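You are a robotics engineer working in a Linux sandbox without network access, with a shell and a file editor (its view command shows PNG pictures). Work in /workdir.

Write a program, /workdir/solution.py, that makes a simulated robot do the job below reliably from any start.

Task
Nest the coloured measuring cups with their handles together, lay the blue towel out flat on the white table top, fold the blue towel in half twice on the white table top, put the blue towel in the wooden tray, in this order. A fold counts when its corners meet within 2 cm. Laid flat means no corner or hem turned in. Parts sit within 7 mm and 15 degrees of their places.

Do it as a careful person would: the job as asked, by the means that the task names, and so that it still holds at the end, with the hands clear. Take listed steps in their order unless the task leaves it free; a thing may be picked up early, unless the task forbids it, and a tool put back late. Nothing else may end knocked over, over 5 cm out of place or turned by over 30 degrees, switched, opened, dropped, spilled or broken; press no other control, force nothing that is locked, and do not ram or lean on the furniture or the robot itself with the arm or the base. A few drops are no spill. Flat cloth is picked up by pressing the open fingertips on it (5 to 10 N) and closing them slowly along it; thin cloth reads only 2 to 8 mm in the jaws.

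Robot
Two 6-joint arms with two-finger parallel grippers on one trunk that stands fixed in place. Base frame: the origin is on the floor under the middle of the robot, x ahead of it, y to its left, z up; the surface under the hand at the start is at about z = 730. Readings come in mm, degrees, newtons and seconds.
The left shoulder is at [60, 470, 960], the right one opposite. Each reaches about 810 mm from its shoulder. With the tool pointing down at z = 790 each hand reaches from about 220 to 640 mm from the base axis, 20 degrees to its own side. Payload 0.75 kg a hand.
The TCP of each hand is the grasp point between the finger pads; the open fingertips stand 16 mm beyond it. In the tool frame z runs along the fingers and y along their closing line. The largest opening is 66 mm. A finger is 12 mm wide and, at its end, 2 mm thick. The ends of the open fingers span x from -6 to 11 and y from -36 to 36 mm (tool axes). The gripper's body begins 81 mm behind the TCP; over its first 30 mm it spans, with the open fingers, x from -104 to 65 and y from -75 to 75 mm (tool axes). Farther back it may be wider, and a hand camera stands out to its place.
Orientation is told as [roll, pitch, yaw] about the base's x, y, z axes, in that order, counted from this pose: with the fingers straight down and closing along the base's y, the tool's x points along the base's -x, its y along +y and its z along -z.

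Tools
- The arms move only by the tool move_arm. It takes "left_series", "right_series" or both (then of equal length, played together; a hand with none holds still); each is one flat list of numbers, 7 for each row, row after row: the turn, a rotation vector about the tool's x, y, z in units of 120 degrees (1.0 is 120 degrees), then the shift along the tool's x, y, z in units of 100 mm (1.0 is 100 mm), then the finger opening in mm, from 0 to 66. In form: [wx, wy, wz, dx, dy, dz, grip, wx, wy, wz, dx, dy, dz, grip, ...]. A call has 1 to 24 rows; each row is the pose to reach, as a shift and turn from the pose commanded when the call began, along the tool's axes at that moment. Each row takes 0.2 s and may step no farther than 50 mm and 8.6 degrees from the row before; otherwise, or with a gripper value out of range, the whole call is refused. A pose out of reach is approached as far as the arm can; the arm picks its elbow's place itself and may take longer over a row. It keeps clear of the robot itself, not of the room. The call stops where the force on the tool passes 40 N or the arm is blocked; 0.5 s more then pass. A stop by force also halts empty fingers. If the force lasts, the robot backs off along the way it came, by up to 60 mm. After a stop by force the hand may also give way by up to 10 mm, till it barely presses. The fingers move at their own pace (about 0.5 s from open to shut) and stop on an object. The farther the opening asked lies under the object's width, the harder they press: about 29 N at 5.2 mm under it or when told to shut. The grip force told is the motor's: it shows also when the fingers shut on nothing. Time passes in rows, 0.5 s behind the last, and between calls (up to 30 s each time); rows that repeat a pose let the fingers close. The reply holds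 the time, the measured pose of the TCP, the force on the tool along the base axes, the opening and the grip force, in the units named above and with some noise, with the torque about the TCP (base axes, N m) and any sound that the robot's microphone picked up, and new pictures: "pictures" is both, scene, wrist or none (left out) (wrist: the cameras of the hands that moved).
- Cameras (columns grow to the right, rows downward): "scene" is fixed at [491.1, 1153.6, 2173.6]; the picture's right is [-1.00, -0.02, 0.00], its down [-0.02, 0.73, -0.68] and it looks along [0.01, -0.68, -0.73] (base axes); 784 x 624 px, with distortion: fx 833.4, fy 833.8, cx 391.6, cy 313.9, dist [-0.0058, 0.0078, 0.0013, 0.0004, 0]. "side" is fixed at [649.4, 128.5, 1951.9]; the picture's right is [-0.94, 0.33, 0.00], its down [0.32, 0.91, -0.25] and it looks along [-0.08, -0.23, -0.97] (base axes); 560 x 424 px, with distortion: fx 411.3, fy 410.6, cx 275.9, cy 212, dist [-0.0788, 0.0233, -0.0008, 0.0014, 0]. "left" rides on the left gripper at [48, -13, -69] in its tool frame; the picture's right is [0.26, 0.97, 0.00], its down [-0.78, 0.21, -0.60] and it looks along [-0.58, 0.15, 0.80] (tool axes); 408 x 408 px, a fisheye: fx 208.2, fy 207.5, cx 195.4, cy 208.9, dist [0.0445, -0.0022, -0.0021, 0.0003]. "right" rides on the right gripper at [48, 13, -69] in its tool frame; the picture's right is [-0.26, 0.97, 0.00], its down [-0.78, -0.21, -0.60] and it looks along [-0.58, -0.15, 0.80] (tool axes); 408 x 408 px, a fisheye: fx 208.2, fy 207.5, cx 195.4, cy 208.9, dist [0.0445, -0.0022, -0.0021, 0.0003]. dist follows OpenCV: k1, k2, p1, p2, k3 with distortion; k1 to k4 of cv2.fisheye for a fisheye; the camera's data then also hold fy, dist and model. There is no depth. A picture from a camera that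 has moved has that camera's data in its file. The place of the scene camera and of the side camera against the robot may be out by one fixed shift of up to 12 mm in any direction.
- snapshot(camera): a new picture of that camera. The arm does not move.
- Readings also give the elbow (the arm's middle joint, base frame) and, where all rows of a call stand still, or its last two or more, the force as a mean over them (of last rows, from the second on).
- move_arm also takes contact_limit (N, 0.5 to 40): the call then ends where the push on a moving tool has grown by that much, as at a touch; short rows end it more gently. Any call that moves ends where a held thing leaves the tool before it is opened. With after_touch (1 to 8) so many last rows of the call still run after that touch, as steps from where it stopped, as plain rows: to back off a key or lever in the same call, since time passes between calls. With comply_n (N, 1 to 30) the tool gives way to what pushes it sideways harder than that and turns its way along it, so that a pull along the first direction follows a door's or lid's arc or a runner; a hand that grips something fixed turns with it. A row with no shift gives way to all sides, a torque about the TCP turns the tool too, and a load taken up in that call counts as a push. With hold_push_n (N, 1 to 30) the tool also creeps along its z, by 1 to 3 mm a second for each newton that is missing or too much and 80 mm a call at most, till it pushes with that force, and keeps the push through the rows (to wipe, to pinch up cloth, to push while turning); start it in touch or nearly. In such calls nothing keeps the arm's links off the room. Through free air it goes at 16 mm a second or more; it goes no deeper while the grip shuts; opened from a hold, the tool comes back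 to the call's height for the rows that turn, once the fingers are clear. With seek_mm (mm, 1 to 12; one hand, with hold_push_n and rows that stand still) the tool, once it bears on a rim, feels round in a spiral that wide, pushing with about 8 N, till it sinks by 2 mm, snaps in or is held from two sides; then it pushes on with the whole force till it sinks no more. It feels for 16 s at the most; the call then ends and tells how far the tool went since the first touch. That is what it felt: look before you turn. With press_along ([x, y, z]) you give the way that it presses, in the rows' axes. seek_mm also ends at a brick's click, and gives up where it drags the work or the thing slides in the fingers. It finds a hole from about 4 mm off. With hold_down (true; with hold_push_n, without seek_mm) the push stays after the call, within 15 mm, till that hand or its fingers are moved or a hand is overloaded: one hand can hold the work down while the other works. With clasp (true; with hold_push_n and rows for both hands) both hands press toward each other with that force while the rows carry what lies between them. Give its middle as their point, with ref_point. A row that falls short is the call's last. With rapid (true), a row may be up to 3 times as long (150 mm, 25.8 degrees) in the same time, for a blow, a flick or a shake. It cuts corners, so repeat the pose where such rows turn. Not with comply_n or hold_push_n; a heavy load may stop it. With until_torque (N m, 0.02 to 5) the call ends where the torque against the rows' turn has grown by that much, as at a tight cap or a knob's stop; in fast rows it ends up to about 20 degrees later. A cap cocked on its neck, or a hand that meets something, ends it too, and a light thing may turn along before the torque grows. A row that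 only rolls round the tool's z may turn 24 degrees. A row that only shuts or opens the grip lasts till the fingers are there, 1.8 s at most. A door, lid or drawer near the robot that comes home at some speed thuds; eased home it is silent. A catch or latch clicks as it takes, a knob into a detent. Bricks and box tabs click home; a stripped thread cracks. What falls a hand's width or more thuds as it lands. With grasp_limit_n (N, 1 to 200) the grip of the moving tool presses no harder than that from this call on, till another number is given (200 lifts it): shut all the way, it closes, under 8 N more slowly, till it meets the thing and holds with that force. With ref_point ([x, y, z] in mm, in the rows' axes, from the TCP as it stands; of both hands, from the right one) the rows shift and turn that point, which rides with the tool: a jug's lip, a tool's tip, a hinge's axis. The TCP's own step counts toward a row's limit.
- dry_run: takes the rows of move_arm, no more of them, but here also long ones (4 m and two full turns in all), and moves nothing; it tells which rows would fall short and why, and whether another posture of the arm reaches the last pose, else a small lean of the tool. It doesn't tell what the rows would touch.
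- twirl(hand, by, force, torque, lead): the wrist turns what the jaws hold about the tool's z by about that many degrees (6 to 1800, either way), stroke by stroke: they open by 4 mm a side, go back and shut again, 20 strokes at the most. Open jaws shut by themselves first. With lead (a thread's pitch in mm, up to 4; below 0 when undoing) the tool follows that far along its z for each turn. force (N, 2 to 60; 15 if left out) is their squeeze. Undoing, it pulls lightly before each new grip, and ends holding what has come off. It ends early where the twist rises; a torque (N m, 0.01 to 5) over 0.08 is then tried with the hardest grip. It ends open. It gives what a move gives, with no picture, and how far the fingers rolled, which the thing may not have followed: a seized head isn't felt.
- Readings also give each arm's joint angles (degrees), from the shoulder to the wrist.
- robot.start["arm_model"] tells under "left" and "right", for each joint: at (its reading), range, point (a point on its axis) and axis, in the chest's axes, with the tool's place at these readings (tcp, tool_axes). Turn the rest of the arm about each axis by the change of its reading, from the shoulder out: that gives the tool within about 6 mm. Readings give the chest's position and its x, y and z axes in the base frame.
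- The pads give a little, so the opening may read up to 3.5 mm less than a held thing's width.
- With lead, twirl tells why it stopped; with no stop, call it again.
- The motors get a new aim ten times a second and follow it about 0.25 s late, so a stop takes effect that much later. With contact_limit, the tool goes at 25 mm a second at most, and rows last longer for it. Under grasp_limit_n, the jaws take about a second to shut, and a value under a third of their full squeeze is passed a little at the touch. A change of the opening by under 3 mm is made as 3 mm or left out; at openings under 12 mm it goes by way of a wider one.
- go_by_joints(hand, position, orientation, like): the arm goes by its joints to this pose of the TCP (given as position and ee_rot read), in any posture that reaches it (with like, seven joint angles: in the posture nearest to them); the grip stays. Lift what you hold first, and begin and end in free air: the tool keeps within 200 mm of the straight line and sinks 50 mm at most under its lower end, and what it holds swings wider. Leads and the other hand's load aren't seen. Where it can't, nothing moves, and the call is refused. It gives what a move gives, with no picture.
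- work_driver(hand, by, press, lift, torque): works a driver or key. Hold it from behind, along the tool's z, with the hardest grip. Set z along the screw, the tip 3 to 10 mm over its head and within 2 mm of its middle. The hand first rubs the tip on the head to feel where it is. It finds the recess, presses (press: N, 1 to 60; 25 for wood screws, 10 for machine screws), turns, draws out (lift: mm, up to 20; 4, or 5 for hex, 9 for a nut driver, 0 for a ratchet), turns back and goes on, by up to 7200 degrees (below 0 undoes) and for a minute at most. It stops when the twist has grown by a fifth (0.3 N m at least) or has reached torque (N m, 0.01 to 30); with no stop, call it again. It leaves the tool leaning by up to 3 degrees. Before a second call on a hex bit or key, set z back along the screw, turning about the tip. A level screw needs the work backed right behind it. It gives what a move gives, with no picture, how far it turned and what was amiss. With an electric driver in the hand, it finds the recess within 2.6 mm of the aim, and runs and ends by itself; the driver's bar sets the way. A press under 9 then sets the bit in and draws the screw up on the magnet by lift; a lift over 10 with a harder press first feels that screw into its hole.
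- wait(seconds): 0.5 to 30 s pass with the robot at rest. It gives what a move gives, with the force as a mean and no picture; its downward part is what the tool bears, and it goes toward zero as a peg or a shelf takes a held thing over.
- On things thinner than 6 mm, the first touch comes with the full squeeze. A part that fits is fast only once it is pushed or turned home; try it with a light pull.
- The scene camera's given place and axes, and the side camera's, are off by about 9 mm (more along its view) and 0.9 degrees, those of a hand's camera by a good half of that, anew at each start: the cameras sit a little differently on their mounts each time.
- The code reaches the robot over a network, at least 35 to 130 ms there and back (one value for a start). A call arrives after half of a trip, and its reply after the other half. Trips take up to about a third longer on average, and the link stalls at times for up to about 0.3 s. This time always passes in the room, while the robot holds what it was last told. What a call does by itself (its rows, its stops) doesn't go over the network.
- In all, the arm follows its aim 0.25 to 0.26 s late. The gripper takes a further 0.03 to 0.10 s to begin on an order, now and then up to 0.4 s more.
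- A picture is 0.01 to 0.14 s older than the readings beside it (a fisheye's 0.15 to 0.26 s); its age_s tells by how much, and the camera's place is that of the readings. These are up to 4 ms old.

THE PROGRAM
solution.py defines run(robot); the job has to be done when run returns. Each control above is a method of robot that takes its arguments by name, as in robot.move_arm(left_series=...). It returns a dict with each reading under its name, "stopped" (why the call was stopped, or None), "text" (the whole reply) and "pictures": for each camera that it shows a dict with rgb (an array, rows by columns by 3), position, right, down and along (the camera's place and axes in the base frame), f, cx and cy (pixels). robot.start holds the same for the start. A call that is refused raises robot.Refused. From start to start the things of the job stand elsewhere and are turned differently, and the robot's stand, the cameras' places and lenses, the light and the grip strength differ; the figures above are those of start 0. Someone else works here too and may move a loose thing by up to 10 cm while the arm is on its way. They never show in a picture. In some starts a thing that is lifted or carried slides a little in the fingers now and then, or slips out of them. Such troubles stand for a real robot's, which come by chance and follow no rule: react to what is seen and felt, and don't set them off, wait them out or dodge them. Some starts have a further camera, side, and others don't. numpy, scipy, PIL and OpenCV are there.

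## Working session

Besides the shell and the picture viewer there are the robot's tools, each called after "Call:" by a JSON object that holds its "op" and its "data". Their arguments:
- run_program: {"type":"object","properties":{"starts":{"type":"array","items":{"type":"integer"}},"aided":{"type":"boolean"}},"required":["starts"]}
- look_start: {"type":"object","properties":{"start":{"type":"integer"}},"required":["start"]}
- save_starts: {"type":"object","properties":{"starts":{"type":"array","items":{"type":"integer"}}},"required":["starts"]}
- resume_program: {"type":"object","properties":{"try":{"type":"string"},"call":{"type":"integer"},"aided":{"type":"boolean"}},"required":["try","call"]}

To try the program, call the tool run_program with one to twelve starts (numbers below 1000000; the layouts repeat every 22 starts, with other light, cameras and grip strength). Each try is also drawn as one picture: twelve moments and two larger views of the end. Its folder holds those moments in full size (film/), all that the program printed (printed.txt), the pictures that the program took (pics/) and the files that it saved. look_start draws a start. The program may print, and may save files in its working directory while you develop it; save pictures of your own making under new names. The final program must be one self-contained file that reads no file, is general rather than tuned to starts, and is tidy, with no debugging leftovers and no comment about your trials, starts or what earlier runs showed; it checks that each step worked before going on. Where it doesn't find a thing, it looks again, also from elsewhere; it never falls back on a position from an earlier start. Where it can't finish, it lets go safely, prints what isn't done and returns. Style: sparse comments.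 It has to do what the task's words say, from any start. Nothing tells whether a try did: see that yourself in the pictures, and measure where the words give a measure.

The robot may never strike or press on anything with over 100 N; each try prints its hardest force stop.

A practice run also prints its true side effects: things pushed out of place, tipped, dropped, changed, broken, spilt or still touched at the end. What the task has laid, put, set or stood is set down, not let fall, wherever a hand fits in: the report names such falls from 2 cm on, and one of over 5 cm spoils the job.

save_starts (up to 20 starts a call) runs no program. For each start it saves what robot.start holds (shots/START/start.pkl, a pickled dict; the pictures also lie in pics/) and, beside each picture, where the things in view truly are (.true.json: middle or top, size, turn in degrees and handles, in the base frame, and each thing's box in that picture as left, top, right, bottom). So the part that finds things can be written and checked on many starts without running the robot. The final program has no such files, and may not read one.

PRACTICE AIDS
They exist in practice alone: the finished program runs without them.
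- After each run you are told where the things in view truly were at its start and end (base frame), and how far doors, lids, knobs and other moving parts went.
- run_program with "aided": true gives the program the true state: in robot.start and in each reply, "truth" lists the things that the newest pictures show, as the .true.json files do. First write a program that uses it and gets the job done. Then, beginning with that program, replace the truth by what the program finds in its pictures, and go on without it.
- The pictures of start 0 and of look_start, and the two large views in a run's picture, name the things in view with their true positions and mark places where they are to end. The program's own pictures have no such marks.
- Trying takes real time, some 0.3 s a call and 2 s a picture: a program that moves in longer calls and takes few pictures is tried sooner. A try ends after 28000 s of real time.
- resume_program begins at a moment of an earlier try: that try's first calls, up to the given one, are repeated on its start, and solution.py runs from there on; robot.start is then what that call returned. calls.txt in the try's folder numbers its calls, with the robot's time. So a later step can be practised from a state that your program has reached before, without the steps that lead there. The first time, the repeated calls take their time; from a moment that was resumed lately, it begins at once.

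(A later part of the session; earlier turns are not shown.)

```bash
cd /workdir && wc -l src/*.py dev/*.py && cat src/p7_towel.py
```

```text
   152 src/p1_geom.py
   262 src/p2_arm.py
   343 src/p3_sight.py
   413 src/p4_cups.py
   198 src/p5_cloth.py
   117 src/p6_hands.py
   539 src/p7_towel.py
    30 dev/base0.py
    38 dev/cam0.py
    87 dev/cup0.py
   114 dev/devlib.py
    53 dev/e1.py
    18 dev/e10.py
    14 dev/e11.py
    23 dev/e12.py
    17 dev/e13.py
    19 dev/e14.py
    26 dev/e15.py
    18 dev/e16.py
    17 dev/e17.py
    17 dev/e18.py
    21 dev/e19.py
     8 dev/e2.py
    34 dev/e3.py
    26 dev/e4.py
    13 dev/e5.py
    18 dev/e6.py
    19 dev/e7.py
    16 dev/e8.py
    13 dev/e9.py
    80 dev/exp_base.py
     9 dev/full.py
    17 dev/k1.py
    28 dev/kin0.py
  2024 dev/lib.py
    16 dev/mont.py
   189 dev/oldlib.py
     1 dev/styles.py
  5047 total


# ---------------------------------------------------------------- spreading, folding and stowing the towel

class Fold:
    """A fold made by pinching both ends of its crease, lifting, and laying the doubled towel down again.

    The crease ends up at place, with the cloth trailing toward the given bearing.
    Stations are distances from place, heights, and rolls of the hands.
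    """

    def __init__(self, opening, push, insets, place, trailing, leans, stations):
        self.opening, self.push, self.insets = opening, push, insets
        self.place, self.trailing, self.leans, self.stations = at(place, TABLE), trailing, leans, stations


FOLDS = [Fold(50, 5.0, (19, 19), (335, -76), -8, (10, 5),
              [(190, 230, 10), (275, 225, 15), (255, 202, 15), (215, 190, 15), (185, 173, 15), (140, 140, 20),
               (70, 70, 25), (20, 10, 28)]),
         Fold(66, 4.0, (17, 30), (405, -85), 75, (24, 18),
              [(100, 150, 10), (195, 145, 15), (180, 126, 15), (145, 113, 15), (115, 96, 18), (70, 62, 22), (20, 12, 22)])]
SIZES = [(WIDTH - 7, LENGTH - 7), (LENGTH / 2 - 6, WIDTH - 2), (LENGTH / 2, WIDTH / 2)]
HANG = 262.0


class Towel:
    def __init__(self, rig, cups):
        self.rig, self.cups = rig, cups
        self.sides = {rig.left: 1, rig.right: -1}
        self.tray = self.heights = self.near = None
        self.middle = -90.0
        self.laid = []
        self.misses = self.trails = self.lays = 0
        self.style, self.scoop = (55, -12, False, 0, 'air'), (42, 5, 80)  # DEBUG

    # What is where

    def look_at_tray(self, pictures=1):
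        """Finds the tray and notes how high things stand on the table. Returns the pictures."""
        rig, arm, views = self.rig, self.rig.right, []
        arm.grip = OPEN
        place = at((450, -470), 0) if self.tray is None else self.tray[:3, 3]
        for aside in ((0, -70), (90, 0), (-90, 0), (0, 150)):
            bring(rig, {arm: outstretched(arm, fingertips(at(place[:2] + aside, TABLE + 270), 90))})
            views += rig.look(arm)
            tray = find_tray(views)
            if tray is not None:
                self.tray = tray
                if len(views) >= pictures and norm((tray[:3, 3] - place)[:2]) < 45 + 100 * (len(views) > 1):
                    break
        if self.tray is None:
            raise Trouble("the tray is not to be seen")
        outside = (np.abs(carry(inv(self.tray), MAP)[..., :2]) - np.array(TRAY[:2]) / 2).max(-1)
        self.heights = np.float32(np.where(outside > 0, 0, np.where(outside > -12, TRAY[2], TRAY_FLOOR)))
        for cup in self.cups:
            for point, radius in zip(*cup.footprint()):
                self.heights[norm((MAP - point)[..., :2]) < radius] = cup.foot + cup.height - TABLE
        lane, ys = self.heights[:, np.abs(MAP[0, :, 0] - 430) < 150].any(1), MAP[:, 0, 1]
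        self.middle = (ys[lane & (ys < -90)].max(initial=-400) + ys[lane & (ys > -90)].min(initial=220)) / 2
        self.middle = np.clip(self.middle, -130, -55)
        return views

    def chart(self, *places):
        """Looks down from each of the places, which give a point and a yaw per arm."""
        views = []
        for place in places:
            for arm in place:
                arm.grip = OPEN
            bring(self.rig, {arm: outstretched(arm, fingertips(at(point, TABLE + 235), yaw)) for arm, (point, yaw) in place.items()})
            views += self.rig.look(*place)
        return Chart(views)

    def scan(self):
        chart = self.chart(*[{arm: ((x, self.middle + 15 + side * aside), -10 * side) for arm, side in self.sides.items()}
                             for x, aside in ((335, 150), (490, 170))])
        self.near = near_edge(chart.views) if self.near is None else self.near
        return chart

    def touches(self, T):
        points = carry(T, HAND)
        heights = on_map(cv2.dilate(self.heights, disc(7)), points[None])[0]
        return ((heights > TRAY_FLOOR) & (points[:, 2] < TABLE + heights + 8)).any()

    # Taking hold and letting go

    def pinch_pose(self, arm, point, yaw, slack=20, flips=(0,)):
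        """The easiest pose for a pinch at point whose ridge runs about along yaw, or None."""
        options = []
        point = at(point, TABLE + min(TRAY_FLOOR, on_map(self.heights, point[None, None])[0, 0]))
        for twist in range(-slack, slack + 1, 10):
            for flip in flips:
                for lean in (0, 10, -10, 20, -20, 28, -28, 35, -35):
                    T = fingertips(point, yaw + twist + flip, lean)
                    if strain(arm, T) < 578 and clearance(T) > 0:
                        options.append((abs(lean) + abs(twist) + 0.1 * flip + 0.6 * max(0, strain(arm, T) - 550), T))
        for _, T in sorted(options, key=lambda option: option[0]):
            qs = [reach_for(arm, shifted(T, UP * h)) for h in (0, 80)]
            if all(q is not None and arm.room(q) > 2 and q[4] > 12 for q in qs) and not self.touches(T):
                return T
        return None

    def bite(self, chart, corner):
        """The point nearest to the corner at which both fingertips are on the cloth; farther in after a miss."""
        inward = heading(corner.inward)
        across = np.cross(UP, inward) * (PINCH / 2 + 3)
        for inset in range(34, 60, 3):
            point = corner.tip + inward * inset
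            if on_map(chart.mask, np.array([[point - across, point + across]])).all():
                break
        return point + inward * 5 * (self.misses % 4)

    def pinch(self, poses, slides=None, opening=PINCH):
        rig, slides = self.rig, slides or {arm: 0 * UP for arm in poses}
        hover(rig, poses, opening)
        alight(rig, poses)
        rub(rig, slides, 0, PRESS + 1.5 * (self.misses % 3))
        print('   shut', [(arm.name, tip_of(poses[arm]).round(), arm.width, round(tip_of(arm.tool())[2] - TABLE, 1), arm.offset) for arm in poses])  # DEBUG
        self.misses += 1
        if not all(arm.holds() for arm in poses):
            rub(rig, {arm: -by for arm, by in slides.items()}, opening)
            raise Trouble("a pinch missed the towel")
        sweep(rig, [{arm: shifted(arm.wanted(), UP * h) for arm in poses} for h in (8, 25, 70)], 35)
        self.misses = 0

    def withdraw(self, arms):
        """Opens the hands that are low and lifts them clear."""
        arms = [arm for arm in arms if tip_of(arm.wanted())[2] < TABLE + 110]
        if arms:
            self.rig.fingers(arms, PINCH)
            self.rig.follow({arm: [outstretched(arm, shifted(arm.wanted(), UP * h)) for h in (25, 100)] for arm in arms})

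    def retried(self, arm, attempt):
        """Lets one hand try up to three times while the other keeps its hold."""
        for retries in (2, 1, 0):
            try:
                return attempt()
            except Trouble as trouble:
                if not retries or not any(other.holds() for other in self.rig.arms if other is not arm):
                    raise
                print(trouble)
                self.withdraw([arm])

    def let_go(self):
        """Lays down whatever the hands still hold and lifts them clear."""
        rig, paths = self.rig, {}
        holding = [arm for arm in rig.arms if arm.holds()]
        self.withdraw([arm for arm in rig.arms if arm not in holding])
        if len(holding) == 1:
            park(rig, rig.left if holding[0] is rig.right else rig.right)
        for arm in holding:
            spot = tip = tip_of(arm.wanted())
            if tip[2] > TABLE + 130:
                aside = 180 if len(holding) == 2 else 80
                spot = at(tip[:2].clip((320, self.middle - aside), (520, self.middle + aside)), 0)
            low = TABLE + 18 + on_map(cv2.dilate(self.heights, disc(45)), spot[None, None])[0, 0]
            yaw = bearing(arm.wanted()[:3, 1]) - 90
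            paths[arm] = [outstretched(arm, fingertips(at(spot, z), yaw)) for z in ((tip[2] + low) / 2, low)]
        if holding:
            rig.follow(paths, step=25)
            self.withdraw(holding)

    # From a heap to a bare hem

    def grab(self, chart):
        """Pinches the heap with the right hand, by a corner if it can. Else the left hand draws it nearer."""
        rig = self.rig
        corners = sorted(chart.corners, key=lambda corner: -corner.tip[1] - 100 * corner.square)
        spots = [(self.bite(chart, corner), corner.inward) for corner in corners]
        inside = MAP[cv2.erode(chart.mask, disc(20)) > 0][::60]
        spots += [(point, 45) for point in inside[norm(inside - rig.right.shoulder).argsort()]]
        twist = (0, 35, -35, 70)[self.misses % 4]
        for arm, other in (rig.arms[::-1], rig.arms):
            for point, yaw in spots[self.misses // 2:] + spots:
                grasp = self.pinch_pose(arm, point, yaw + twist, slack=60)
                if grasp is not None:
                    park(rig, other)
                    self.pinch({arm: grasp})
                    if arm is rig.left:
                        sweep(rig, [{arm: outstretched(arm, fingertips(np.array([380, -60, TABLE + 250]), -45))}])
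                    return
        raise Trouble("the towel is out of reach")

    def trail(self):
        """Hangs the towel from the right hand and draws it out so that its lowest corner trails. Returns its length."""
        rig, left, right = self.rig, self.rig.left, self.rig.right
        top = np.array([360, 70, TABLE + 535])
        bring(rig, {right: outstretched(right, fingertips(np.array([380, -120, TABLE + 300]), 20, 20, 50))})
        sweep(rig, [{right: fingertips(top, 60, 80)}], 30)
        left.grip = OPEN
        bring(rig, {left: fingertips(np.array([370, 320, TABLE + 140]), -92, 40)})
        length = hanging_length(rig.look(left)[0], tip_of(right.tool()))
        note(rig.robot, 'hang', length=length, tip=tip_of(right.tool()))  # DEBUG
        scale = np.clip(length + 30, 320, 520)
        sweep(rig, [{right: outstretched(right, fingertips(np.array([x, top[1] - scale * run, TABLE + scale * height]), yaw, lean))}
                    for x, run, height, yaw, lean in ((358, 0.04, 0.94, 65, 74), (355, 0.21, 0.8, 75, 62),
                                                      (350, 0.58, 0.51, 90, 42), (340, 0.94, 0.21, 90, 25))])
        return length

    def take_end(self):
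        """Pinches the trailing corner with the left hand."""
        left = self.rig.left
        chart = self.chart({left: ((310, 0), 0)}, {left: ((390, -60), 0)})
        corner = max(chart.corners, key=lambda corner: corner.tip[1], default=None)
        if corner is None:
            raise Trouble("the towel's lowest corner is not to be seen")
        note(self.rig.robot, 'end', corner=corner.__dict__)  # DEBUG
        grasp = self.pinch_pose(left, self.bite(chart, corner), corner.inward, slack=40)
        if grasp is None:
            raise Trouble("the towel's lowest corner is out of reach")
        self.pinch({left: grasp})

    def take_hem(self):
        """Pinches the far end of the long hem that starts in the left hand. Returns the hem, or None if it is covered."""
        right = self.rig.right
        chart = self.chart({right: ((310, self.middle - 150), 10)}, {right: ((350, self.middle - 20), 20)})
        held = at(tip_of(self.rig.left.tool()), TABLE) + 28 * heading(90)
        options = [(chart.hem(held, corner.tip), corner) for corner in chart.corners
                   if 370 < norm(corner.tip - held) < 460 and corner.tip[0] < held[0] - 120]
        score, corner = max(options, key=lambda option: option[0], default=(0, None))
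        note(self.rig.robot, 'hem', score=score, held=held, corner=corner and corner.__dict__)  # DEBUG
        grips = self.corner_grips(chart, {right: corner}, corner.tip - held) if score > 0.6 else None
        if grips is None:
            return None
        self.pinch(*grips)
        return corner.tip - held

    def double_over(self, chart):
        """Lays the towel out doubled along a diagonal, which bares a long hem, and opens it by that hem."""
        rig, left, right = self.rig, self.rig.left, self.rig.right
        self.laid = []
        self.grab(chart)
        if not right.holds():
            return self.let_go()
        length = self.trail()
        self.trails += 1
        if length < 480 - 20 * self.trails:
            return self.let_go()
        self.retried(left, self.take_end)
        self.trails = 0

        def pair(x, height, width):
            return {arm: outstretched(arm, fingertips(np.array([x, self.middle - 12 + side * width / 2, TABLE + height]), -90 * side, 10))
                    for arm, side in self.sides.items()}

        width = min(norm(tip_of(left.tool()) - tip_of(right.tool())), 410)
        sweep(rig, [pair(340, 240, width)], 25)
        width = tauten(rig, lambda width: pair(330, 320, width), width, 455, 18)
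        self.drape_away(lambda x, height: pair(x, height, width), 235 if width > 385 else HANG)
        self.withdraw([right])
        hem = self.retried(right, self.take_hem)
        return self.withdraw([left]) if hem is None else self.lay_roughly(hem)

    # From a bare hem to a flat towel

    def hems(self, chart):
        """Long hems that lie on top: how promising each is, its corners from the left, and whether it is the near one."""
        found = []
        for a, b in itertools.permutations(chart.corners, 2):
            if 335 < norm(b.tip - a.tip) < 455 and abs((b.tip - a.tip)[1]) > 200:
                score, near = chart.hem(a.tip, b.tip), b.tip[1] < a.tip[1]
                print('   hem', a.tip[:2], b.tip[:2], round(score, 2), a.square, b.square, round(chart.bulge(a.tip, b.tip)))  # DEBUG
                if score > 0.6:
                    score += 2 * (a.square and b.square) - chart.bulge(a.tip, b.tip) / 20
                    score -= 0.3 * (self.laid[-1:] == [near]) + 2.5 * (self.laid[-3:] == [near] * 3)
                    found.append((score, (a, b) if near else (b, a), near))
        return sorted(found, key=lambda option: -option[0])

    @staticmethod
    def crease_lean(arm, point, yaw):
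        return next((lean for lean in range(20, 36, 2) if strain(arm, fingertips(point, yaw, lean)) < 556), 36)

    def threshold(self):
        """The least x at which the hands may start to lay the towel away from the robot."""
< truncated lines 314-326 >
                ends = {arm: middle - side * 126 * d for arm, side in self.sides.items()}
                ends = {arm: fingertips(end, angle, self.crease_lean(arm, end, angle)) for arm, end in ends.items()}
                start = norm((middle + 229 * d + 195 * n - self.rig.left.shoulder)[:2])
                margins = np.array([on_map(free, sides).min(), 15 + on_map(free, camera[None, None]).min(),
                                    sides[..., 0].min() - self.near + 15, 2 * (745 - start) if near else x - self.threshold() - 190,
                                    590 - max(strain(arm, T) for arm, T in ends.items()), 20 + 2 * clearance(ends[self.rig.left]), -45 - y])
                best = max(best, (-np.exp(-margins / 10).sum(), (middle, angle)), key=lambda option: option[0])
        return best[1]

    def corner_grips(self, chart, corners, hem):
        """Pinches that raise a ridge into each corner, and the slides that keep the hem from stretching; or None."""
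        poses, slides = {}, {}
        for arm, corner in corners.items():
            poses[arm] = self.pinch_pose(arm, self.bite(chart, corner), corner.inward, 30, (0, 180))
            if poses[arm] is None:
                return None
            slides[arm] = heading(corner.inward) * min(22, abs(wrap(corner.inward - bearing(self.sides[arm] * hem))) / 2)
        return poses, slides

    def holding(self, hem, middle, angle, slack):
        """The distance at which the hands about stretch the hem, and their poses as they carry it across the given place."""
        rig, d, n = self.rig, heading(angle), heading(angle + 90)
        yaws = {arm: side * np.clip(side * (yaw_at(arm, arm.wanted()) + wrap(angle - 90 - bearing(hem))), -170, 100)
                for arm, side in self.sides.items()}

        def pair(s, height, width, tilt=0):
            return {arm: outstretched(arm, tilted(fingertips(middle + s * d + side * width / 2 * n + UP * height, yaws[arm]), tilt, angle))
                    for arm, side in self.sides.items()}

        return norm(tip_of(rig.left.wanted()) - tip_of(rig.right.wanted())) + np.clip(LENGTH - 7 - norm(hem), 0, slack), pair

    def drape_away(self, pair, hang):
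        """Lays hanging cloth down from the table's near edge on. pair gives the hands' poses for an x and a height."""
        start = self.threshold()
        sweep(self.rig, [pair(start, 1.25 * hang)], 30)
        sweep(self.rig, [pair(start + x, height) for x, height in draping(hang, hang + 65)])

    def lay_roughly(self, hem):
        """Lays the towel away from the robot by the corners in the hands, which leaves the other two clean."""
        rig = self.rig
        width, pair = self.holding(hem, np.array([0, self.middle, TABLE]), 0, 10)
        self.laid.append(False)
        self.used = 'rough'  # DEBUG
        sweep(rig, [pair(370, 200, width - 10)], 30)
        width = tauten(rig, lambda width: pair(400, 320, width), width - 6, width + 30, 9)
        self.drape_away(lambda x, height: pair(x, height, width), HANG)
        self.withdraw(rig.arms)

    def lay_flat(self, corners, near):
        """Lifts the towel by a clean hem and draws it down onto the table, hem first. Tells whether it could try."""
        rig, hem, poses, slides, inwards = self.rig, corners[1].tip - corners[0].tip, {}, {}, {}
        opening, margin, diagonal, tilt, release = self.style
        middle, angle = self.site(near)
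        for (arm, side), corner in zip(self.sides.items(), corners):
            twist = math.copysign(45, wrap(bearing(side * hem) - corner.inward))
            along, inward = heading(corner.inward + twist), heading(corner.inward - twist * (not diagonal))
            point = corner.apex + (not diagonal) * 11 * along + (margin - 3 - 2 * diagonal + opening / 2) * inward
            poses[arm] = self.pinch_pose(arm, point, corner.inward + twist * (1 + diagonal), 0, (0, 180))
            slides[arm] = along * (along @ inward) * opening / 2
            inwards[arm] = heading(angle - 90 * side - twist * (2 - diagonal))
            if poses[arm] is None:
                return False
        hang = WIDTH - (opening + margin) * (0.707 if diagonal else 1)
        self.used = self.style, near  # DEBUG
        self.pinch(poses, slides, opening)
        width, pair = self.holding(hem, middle, angle, 50)
        self.laid.append(near)
        self.lays += 1
        way, d, n = -1 if near else 1, heading(angle), heading(angle + 90)
        sweep(rig, [pair(30 * way, 200, width - 10)], 30)
        width = tauten(rig, lambda width: pair(60 * near, 320, width), width - 6, width + 5, 11)
        if near:
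            start = next(s for s in range(290, 0, -10) if norm((middle + s * d + width / 2 * n - rig.left.shoulder)[:2]) < 740)
        else:
            start = middle[0] - self.threshold()
        end, over = hang - WIDTH / 2 - 10 * (release == 'tug'), max(margin, 0) * (not diagonal)
        sweep(rig, [pair(-way * start, 1.2 * hang, width)], 30)
        rig.note(rig.robot.wait(seconds=0.7))
        probe(rig, 'hanging', 'scene')  # DEBUG
        sweep(rig, [pair(way * (s - start), height, width, way * tilt * np.clip(1.5 - 2 * height / hang, 0, 1))
                    for s, height in draping(hang, start + end + over)])
        for arm in rig.arms:
            arm.trim()
        sweep(rig, [pair(way * (end + over), 15 if release == 'air' else 10, width, way * tilt),
                    pair(way * end, 15 if release == 'air' else 3, width)], 6)
        probe(rig, 'landed', 'left')  # DEBUG
        wide, drift, push = dict(air=(45, 12, 0), tug=(55, -18, 4), rub=(opening + 8, 6, 4))[release]
        rub(rig, {arm: way * drift * d - inwards[arm] * wide / 2 for arm in rig.arms}, wide, push)
        if release == 'tug':
            stroke(rig, {arm: [shifted(arm.wanted(), way * s * d) for s in range(5, 36, 5)] for arm in rig.arms}, [wide] * 7, push)
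        rise(rig, rig.arms)
        return True

    def spread(self, chart):
        """Takes one step toward a flat towel. A hem that hung free in one lay is clean for the next."""
        if len(self.laid) < 9 and not self.trails and chart.area > 0.4 * LENGTH * WIDTH:
            for _, corners, near in self.hems(chart):
                if all(corner.square for corner in corners) and self.misses % 4 < 3 and self.lay_flat(corners, near):
                    return
                hem = corners[1].tip - corners[0].tip
                grips = self.corner_grips(chart, dict(zip(self.rig.arms, corners)), hem)
                if grips is not None:
                    self.pinch(*grips)
                    return self.lay_roughly(hem)
        return self.double_over(chart)

    def close_up(self, arm, corner):
        """A pose from which the hand's camera sees the corner from near by."""
        for yaw in np.array([0, -45, 45, -90, 90, -135, 135]) * self.sides[arm]:
            T = outstretched(arm, fingertips(corner - 45 * heading(yaw) + UP * 55, yaw))
            if clearance(T) > 0 and not self.touches(T) and reach_for(arm, T) is not None:
                return T
        return outstretched(arm, fingertips(corner + UP * 135, 0))

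    def corner_views(self, box):
        rig, views = self.rig, []
        for corners in ((box[3], box[2]), (box[0], box[1])):
            poses = {arm: self.close_up(arm, corner) for arm, corner in zip(rig.arms, corners)}
            bring(rig, {arm: shifted(T, UP * 60) for arm, T in poses.items()})
            rig.follow({arm: [T] for arm, T in poses.items()})
            views += rig.look(*rig.arms)
            rig.follow({arm: [shifted(T, UP * 60)] for arm, T in poses.items()})
        return views

    def lies_flat(self, chart):
        """A white corner looks blunt from afar, so a doubtful one is looked at from near by."""
        leeway = 2 * max(0, self.lays - 10)
        error, blunt = chart.flaws(*SIZES[0])
        if error > 12 + leeway or blunt > 17 + leeway or chart.area < (0.95 - leeway / 400) * LENGTH * WIDTH:
            return False
        return blunt < 7 + leeway or Chart(chart.views + self.corner_views(chart.rectangle())).flaws(*SIZES[0])[1] < 8.5 + leeway

    # Folding

    def fold(self, chart, fold):
        """Halves the towel from left to right."""
        rig, box = self.rig, chart.rectangle()
        ends = np.array([box[0] + box[1], box[2] + box[3]]) / 2
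        along = unit(ends[1] - ends[0])
        aside = np.cross(UP, along)
        stripe = math.copysign(6.5, dark_stripe(chart.shade, ends.mean(0) - 35 * along, aside, along))
        ends += np.outer([fold.insets[0], -fold.insets[1]], along)
        width = norm(ends[1] - ends[0])
        leans = [self.crease_lean(arm, end, bearing(along)) for arm, end in zip(rig.arms, ends)]
        leans[0] = max(leans[0], leans[1] - 6)

        def bar(centre, height, trailing, roll, leans):
            return {arm: tilted(fingertips(centre + side * width / 2 * heading(trailing + 90) + UP * height,
                                           trailing + 180 + 90 * side, side * lean), roll, trailing)
                    for (arm, side), lean in zip(self.sides.items(), leans)}

        # The checks, seen from near by, mark the middle line more finely than the outline does.
        hover(rig, bar(ends.mean(0), 0, bearing(aside), 0, leans), fold.opening)
        shade = mosaic(rig.look(*rig.arms), blueness, TABLE + 2)[0]
        shifts = np.array([dark_stripe(shade, end, aside, way * along) for end, way in zip(ends, (1, -1))]) - stripe
        ends += np.outer(((shifts + CHECKS / 2) % CHECKS - CHECKS / 2).clip(-9, 9), aside)
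        middle, lying = ends.mean(0), bearing(ends[1] - ends[0]) + 90
        note(rig.robot, 'crease', ends=ends, shifts=shifts, stripe=stripe, box=box)  # DEBUG
        alight(rig, bar(middle, 0, lying, 0, leans))
        still = {arm: 0 * UP for arm in rig.arms}
        rub(rig, still, 0, fold.push)
        probe(rig, 'shut', 'left', 'right')  # DEBUG
        if not all(arm.holds() and arm.width < 8 for arm in rig.arms):
            rub(rig, still, fold.opening, fold.push)
            rise(rig, rig.arms)
            raise Trouble("the crease did not come up between the fingers")
        d, (s, height, roll) = heading(fold.trailing), fold.stations[0]
        stations = [bar(middle, h, lying, 0, leans) for h in (10, 40, height - 12)]
        stations.append(bar(fold.place + s * d, height, (lying + fold.trailing) / 2, roll, (25, 15)))
        stations += [bar(fold.place + s * d, height, fold.trailing, roll, fold.leans) for s, height, roll in fold.stations[1:]]
        stations = [{arm: outstretched(arm, T) for arm, T in station.items()} for station in stations]
        sweep(rig, stations[:5])
        probe(rig, 'hanging', 'scene')  # DEBUG
        sweep(rig, stations[5:], 15)
        probe(rig, 'landed', 'scene')  # DEBUG
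        rig.fingers(rig.arms, 24)
        rig.follow({arm: [outstretched(arm, shifted(T, UP * height - s * d)) for s, height in ((22, 14), (34, 70))]
                    for arm, T in stations[-1].items()}, step=15)

    # Stowing

    def stow(self, box):
        """Takes the folded towel by the middle of its spine and draws it over the rim into the tray."""
        rig, arm = self.rig, self.rig.right
        depth, push, high = self.scoop
        inward = bearing(box[2] - box[1]) + 90
        pin = (box[1] + box[2]) / 2 + depth * heading(inward)
        park(rig, rig.left)
        self.look_at_tray()
        hover(rig, {arm: scooping(pin, inward, OPEN)}, OPEN)
        alight(rig, {arm: scooping(pin, inward, OPEN)})
        openings = steps(OPEN, 0)
        stroke(rig, {arm: [shifted(scooping(pin, inward, opening), UP * 2) for opening in openings]}, openings, push)
        probe(rig, 'scooped', 'right')  # DEBUG
        if not arm.holds():
            raise Trouble("the folded towel did not come up between the fingers")
        centre, across = self.tray[:3, 3], heading(yaw_of(self.tray) + 90)
        points = [pin + UP * 12, pin - 50 * heading(inward) + UP * 0.75 * high]
        points += [centre + s * across + UP * (height - TRAY_FLOOR) for s, height in
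                   ((210, high), (100, high), (40, max(50, 0.65 * high)), (-10, 35), (depth - 80, TRAY_FLOOR + 12))]
        tail, stations = pin + 90 * heading(inward), []
        for start, end in zip(points, points[1:]):
            for point in np.linspace(start, end, math.ceil(norm(end - start) / 14), endpoint=False):
                inward = bearing(tail - point)
                tail = point + 90 * heading(inward)
                stations.append({arm: outstretched(arm, scooping(point, inward, 0))})
        k = next(k for k, station in enumerate(stations) if (tip_of(station[arm]) - centre) @ across < 215)  # DEBUG
        sweep(rig, stations[:k]); probe(rig, 'dragged', 'scene'); stations = stations[k:]  # DEBUG
        sweep(rig, stations)
        pin = at(points[-1], centre[2])
        rig.lower({arm: scooping(pin, inward, 0)}, [12, 3])
        probe(rig, 'landed', 'right')  # DEBUG
        openings = steps(6, 26)
        stroke(rig, {arm: [shifted(scooping(pin, inward, opening), UP * 3) for opening in openings]}, openings, 1)
        rig.move(arm, *[shifted(arm.wanted(), UP * height - s * heading(inward)) for s, height in ((0, 10), (12, 30), (25, 80))], step=12)

    def stowed(self):
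        """Tells whether the towel lies folded within the tray, and returns what is seen of it."""
        chart = Chart(self.look_at_tray(2), TABLE + TRAY_FLOOR + 3)
        inside = chart.whole and (np.abs(carry(inv(self.tray), chart.outline)[:, :2]) < np.array(TRAY[:2]) / 2 - 5).all()
        return inside and self.folded(chart, 2), chart

    @staticmethod
    def folded(chart, folds):
        error, blunt = chart.flaws(*SIZES[folds])
        return error < 15 and blunt < 17

    def finish(self):
        folds = None
        self.look_at_tray()
        for _ in range(45):
            try:
                chart = self.scan()
                if not chart.whole:
                    chart = Chart(chart.views + self.look_at_tray(2))
                if not chart.found:
                    raise Trouble("the towel is not to be seen")
                stages = () if folds is None or on_map(self.heights, chart.outline[None]).any() else range(max(folds, 1), min(folds + 2, 3))
                folds = next((stage for stage in stages if self.folded(chart, stage)), None)
                if folds is None and self.lies_flat(chart):
                    folds, self.laid = 0, []
                if folds is None:
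                    self.spread(chart)
                elif folds < 2:
                    self.fold(chart, FOLDS[folds])
                else:
                    self.stow(chart.rectangle())
                    if self.stowed()[0]:
                        return
            except Trouble as trouble:
                print(trouble)
                self.let_go()
        raise Trouble("the towel is not folded in the tray")
```

```bash
cd /workdir && cat src/p6_hands.py && cat dev/styles.py && cat tmp/dry2.py
```

```text
# ---------------------------------------------------------------- handling cloth

PINCH = 50.0
PRESS = 5.0


def fingertips(point, yaw, lean=0.0, toward=None):
    """The tool's pose that has the ends of its fingers at point."""
    return hand_pose(point + UP * 6 * abs(math.sin(math.radians(lean))), yaw, lean, toward) @ pose((-PAD, 0, -TIP))


def tip_of(T):
    return carry(T, (PAD, 0, TIP))


def yaw_at(arm, T):
    """The hand's yaw, counted the way its wrist has turned to it."""
    azimuth = bearing(T[:3, 3] - arm.shoulder)
    return azimuth + wrap(bearing(T[:3, 1]) - 90 - azimuth)


def tilted(T, angle, toward):
    """Turns the tool about its fingertips so that they point more toward the given bearing."""
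    return pose(tip_of(T), turn(angle * heading(toward - 90))) @ pose(-tip_of(T)) @ T


def outstretched(arm, T):
    """Leans the tool away from the shoulder as far as the reach demands."""
    toward = bearing(tip_of(T) - arm.shoulder)
    for angle in range(max(0, int(tip_of(T)[2] - arm.shoulder[2]) // 6), 112, 2):
        if strain(arm, tilted(T, angle, toward)) < 563:
            break
    return tilted(T, angle, toward)


def scooping(pin, inward, opening):
    """One fingertip on the folded towel at pin, the other on the table outside its edge."""
    opening = max(opening, 6)
    roll = min(20, math.degrees(math.asin(min(1, 6 / opening))))
    between = -math.cos(math.radians(roll)) * heading(inward) + math.sin(math.radians(roll)) * UP
    return tilted(fingertips(pin + between * opening / 2, inward - 90), roll, inward)


def stroke(rig, paths, openings, push):
    """Presses the fingertips down while they slide through the poses and the openings."""
    aims, grips = {}, {}
    for arm, path in paths.items():
        goals = [arm.goal]
        for T in path:
            goals.append(arm.solve(T, goals[-1]))
            if goals[-1] is None:
                raise Trouble(f"the {arm.name} hand cannot reach {T[:3, 3].round()}")
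        aims[arm] = arm.aims(goals[:1], push / 2) + arm.aims(goals[:1] * 2 + goals[1:], push)
        grips[arm] = np.r_[[arm.grip] * 3, openings]
    rig.send(aims, grips, landed=True)


def steps(start, end):
    """Openings from start to end, in steps that the gripper makes properly."""
    return np.linspace(start, end, int(abs(end - start) / 4.9) + 1)[1:]


def rub(rig, slides, opening, push=PRESS):
    """Opens or shuts the fingers along the cloth while each hand slides by the given amount."""
    openings = steps(next(iter(slides)).grip, opening)
    shares = np.arange(1, len(openings) + 1) / len(openings)
    stroke(rig, {arm: [shifted(arm.wanted(), by * s) for s in shares] for arm, by in slides.items()}, openings, push)


def hover(rig, poses, opening):
    for arm in poses:
        arm.grip = opening
    bring(rig, {arm: shifted(T, UP * 80) for arm, T in poses.items()})
    rig.follow({arm: [shifted(T, UP * h) for h in (55, 38)] for arm, T in poses.items()})


def alight(rig, poses):
    """Comes down from hovering until the fingertips just touch."""
    rig.lower(poses, [20, 10, 2], step=4.6)


def bring(rig, poses):
    goals = {arm: reach_for(arm, T) for arm, T in poses.items()}
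    if any(q is None for q in goals.values()):
        raise Trouble("a place is out of reach")
    rig.travel(goals)


def rise(rig, arms, height=70.0):
    rig.follow({arm: [shifted(arm.wanted(), UP * h) for h in (8, 25, height)] for arm in arms})


def sweep(rig, stations, step=20.0):
    """Takes the hands through a list of stations, each a pose per arm, and checks that they still hold."""
    rig.follow({arm: [station[arm] for station in stations] for arm in stations[0]}, step=step)
    if not all(arm.holds() for arm in stations[0]):
        raise Trouble("the towel slipped")


def tauten(rig, pair, width, limit, step):
    """Draws the hands apart until the cloth holds them back. pair gives their poses for a width."""
    while True:
        sweep(rig, [pair(width)], 30)
        span = norm(tip_of(rig.left.tool()) - tip_of(rig.right.tool()))
        print('      span', round(width), round(width - span, 1), rig.left.force[1], rig.right.force[1])  # DEBUG
        if width - span > 8 or width >= limit:
            return min(width, span + 5)
        width = min(width + step, limit)


def draping(hang, run):
    """Distances and heights along which hanging cloth is laid so that its lower end trails all the time."""
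    heights = np.array([1.13, 1.03, 0.97, 0.915, 0.75, 0.5, 0.26, 0.1]) * hang
    trailing = np.array([0, 0, 0.12, 0.2, 0.445, 0.725, 0.91, 0.98]) * hang
    return list(zip(trailing + np.array([0, 0.2, 0.4, 0.6, 0.7, 0.8, 0.9, 0.95]) * (run - hang), heights))
STYLES=dict(A=(55,-12,False,0,'air'),B=(55,-12,False,0,'tug'),C=(55,-7,True,0,'air'),D=(55,-7,True,0,'tug'),E=(50,10,True,0,'rub'),F=(50,6,False,30,'rub'))
exec(open('/workdir/tmp/vw.py').read())
log=load('025_start0'); base=[r for n,k,r in log if 'left_width' in r][-1]
class FR(Rig):
    def __init__(s):
        s.arms=[mkarm(a) for a in copy.deepcopy(log[-1][2]['arms'])]; s.left,s.right=s.arms; s.left.offset=np.zeros(3); s.right.offset=np.zeros(3); s.stopped=None; s.robot=s; s.t=0; s.worst=[]
    def wait(s,seconds): s.t+=seconds
    def note(s,r): pass
    def look(s,*a): s.t+=1; return [None]
    def send(s,aims,grips=None,landed=False):
        for arm,qs in aims.items():
            Q=np.array([arm.aim]+list(qs)); st=np.abs(np.diff(Q,axis=0)).max()
            for q in qs:
                T=arm.tool(q); w=T[:3,3]-200*T[:3,2]
                if clearance(T)<0 or (w[0]<165 and w[2]<1050 and abs(w[1])<380) or q[4]<12 or st>14 or arm.room(q)<1 or (s.tw.heights is not None and s.tw.touches(T)) or (arm is s.right and w[1]<s.tw.tray[1,3]-150): print('     !',s.label,arm.name,'tip',tip_of(T).round(),'wrist',w.round(),'q',q.round(),'step',round(st),'touch',s.tw.touches(T)); break
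            arm.aim=qs[-1]; arm.q=arm.goal.copy()
            if grips and arm in grips: arm.grip=grips[arm][-1]
            arm.width=max(arm.grip,3)
        s.t+=0.7+0.2*len(qs)
class C:
    def __init__(s,p,inw,sq=True): s.tip=s.apex=at(p,TABLE); s.inward=inw; s.square=sq; s.blunt=2; s.angle=90

class FC:
    mask=np.ones(MAP.shape[:2],np.uint8); corners=[]; views=[]; shade=None
    def hem(s,a,b): return 0.9
    def rectangle(s): return s.box
note=probe=lambda *a,**k:None
QUIET=False; _p=say
def print(*a,**k): (a and str(a[0]).startswith('     !')) and _p(*a)
mosaic=lambda *a:(None,None); dark_stripe=lambda *a:6.5
def rect(m,ang,across,along):
    d,n=heading(ang),heading(ang+90); return np.array([m-across/2*d+along/2*n,m-across/2*d-along/2*n,m+across/2*d-along/2*n,m+across/2*d+along/2*n])
exec(open('/workdir/dev/styles.py').read())
cases=[(255,(550,240),(555,-499,-3)),(205,(530,270),(493,-441,8)),(205,(400,280),(370,-454,5)),(255,(520,180),(458,-545,1)),(205,(290,230),(369,-524,-6)),(155,(500,230),(431,-489,11))]
for near,nest,tray in cases:
    rig=FR(); cups=[Cup(*k) for k in CUP_KINDS]
    for i,c in enumerate(cups): c.foot=TABLE+4*i; c.pose=standing(*nest,30,c.foot)
    tw_=Towel(rig,cups); rig.tw=tw_; tw_.near=near; tw_.tray=standing(*tray,736); find_tray=lambda v:standing(*tray,736); rig.label='tray'
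    tw_.look_at_tray(); S={n:tw_.site(n) for n in (True,False)}; _p('==',near,nest,tray,'mid',tw_.middle,'site',S[True],S[False]); out=[]
    ch=FC(); Chart=lambda v,*a:ch
    def do(label,f):
        rig.label='scan'; tw_.scan(); rig.label=label; t=rig.t
        try: r=f(); out.append(f"{label}:{round(rig.t-t)}"+('' if r in (None,True) else 'NO'))
        except Trouble as e: _p('  ',label,'TROUBLE',e)
    y=tw_.middle
    for L in (290,490):
        hanging_length=lambda *a:L
        ch.corners=[C((350,20),-90),C((310,y-100),10)]; do(f'double{L}',lambda:tw_.double_over(ch))
    def rough(a,b):
        g=tw_.corner_grips(ch,dict(zip(rig.arms,(a,b))),b.tip-a.tip); tw_.pinch(*g); tw_.lay_roughly(b.tip-a.tip)
    do('rough1',lambda:rough(C((520,y+245),-118,False),C((285,y-106),11)))
    do('rough2',lambda:rough(C((285,y+86),-11),C((520,y-255),118,False)))
    for k,st in STYLES.items():
        tw_.style=st; m,ang=S[False]; b=rect(m,ang,285,423)
        do('near'+k,lambda:tw_.lay_flat((C(b[0],ang-45),C(b[1],ang+45)),True))
        m,ang=S[True]; b=rect(m,ang,285,423)
        do('far'+k,lambda:tw_.lay_flat((C(b[3],ang-135),C(b[2],ang+135)),False))
    do('views',lambda:bool(tw_.corner_views(b)))
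    for n in S: ch.box=rect(*S[n],285,423); do('fold1',lambda:tw_.fold(ch,FOLDS[0]))
    ch.box=rect(FOLDS[0].place+107*heading(-8),-8,209,290); do('fold2',lambda:tw_.fold(ch,FOLDS[1]))
    do('stow',lambda:tw_.stow(rect(FOLDS[1].place+73*heading(75),-15,214,146)))
    _p('  ',*out)
```

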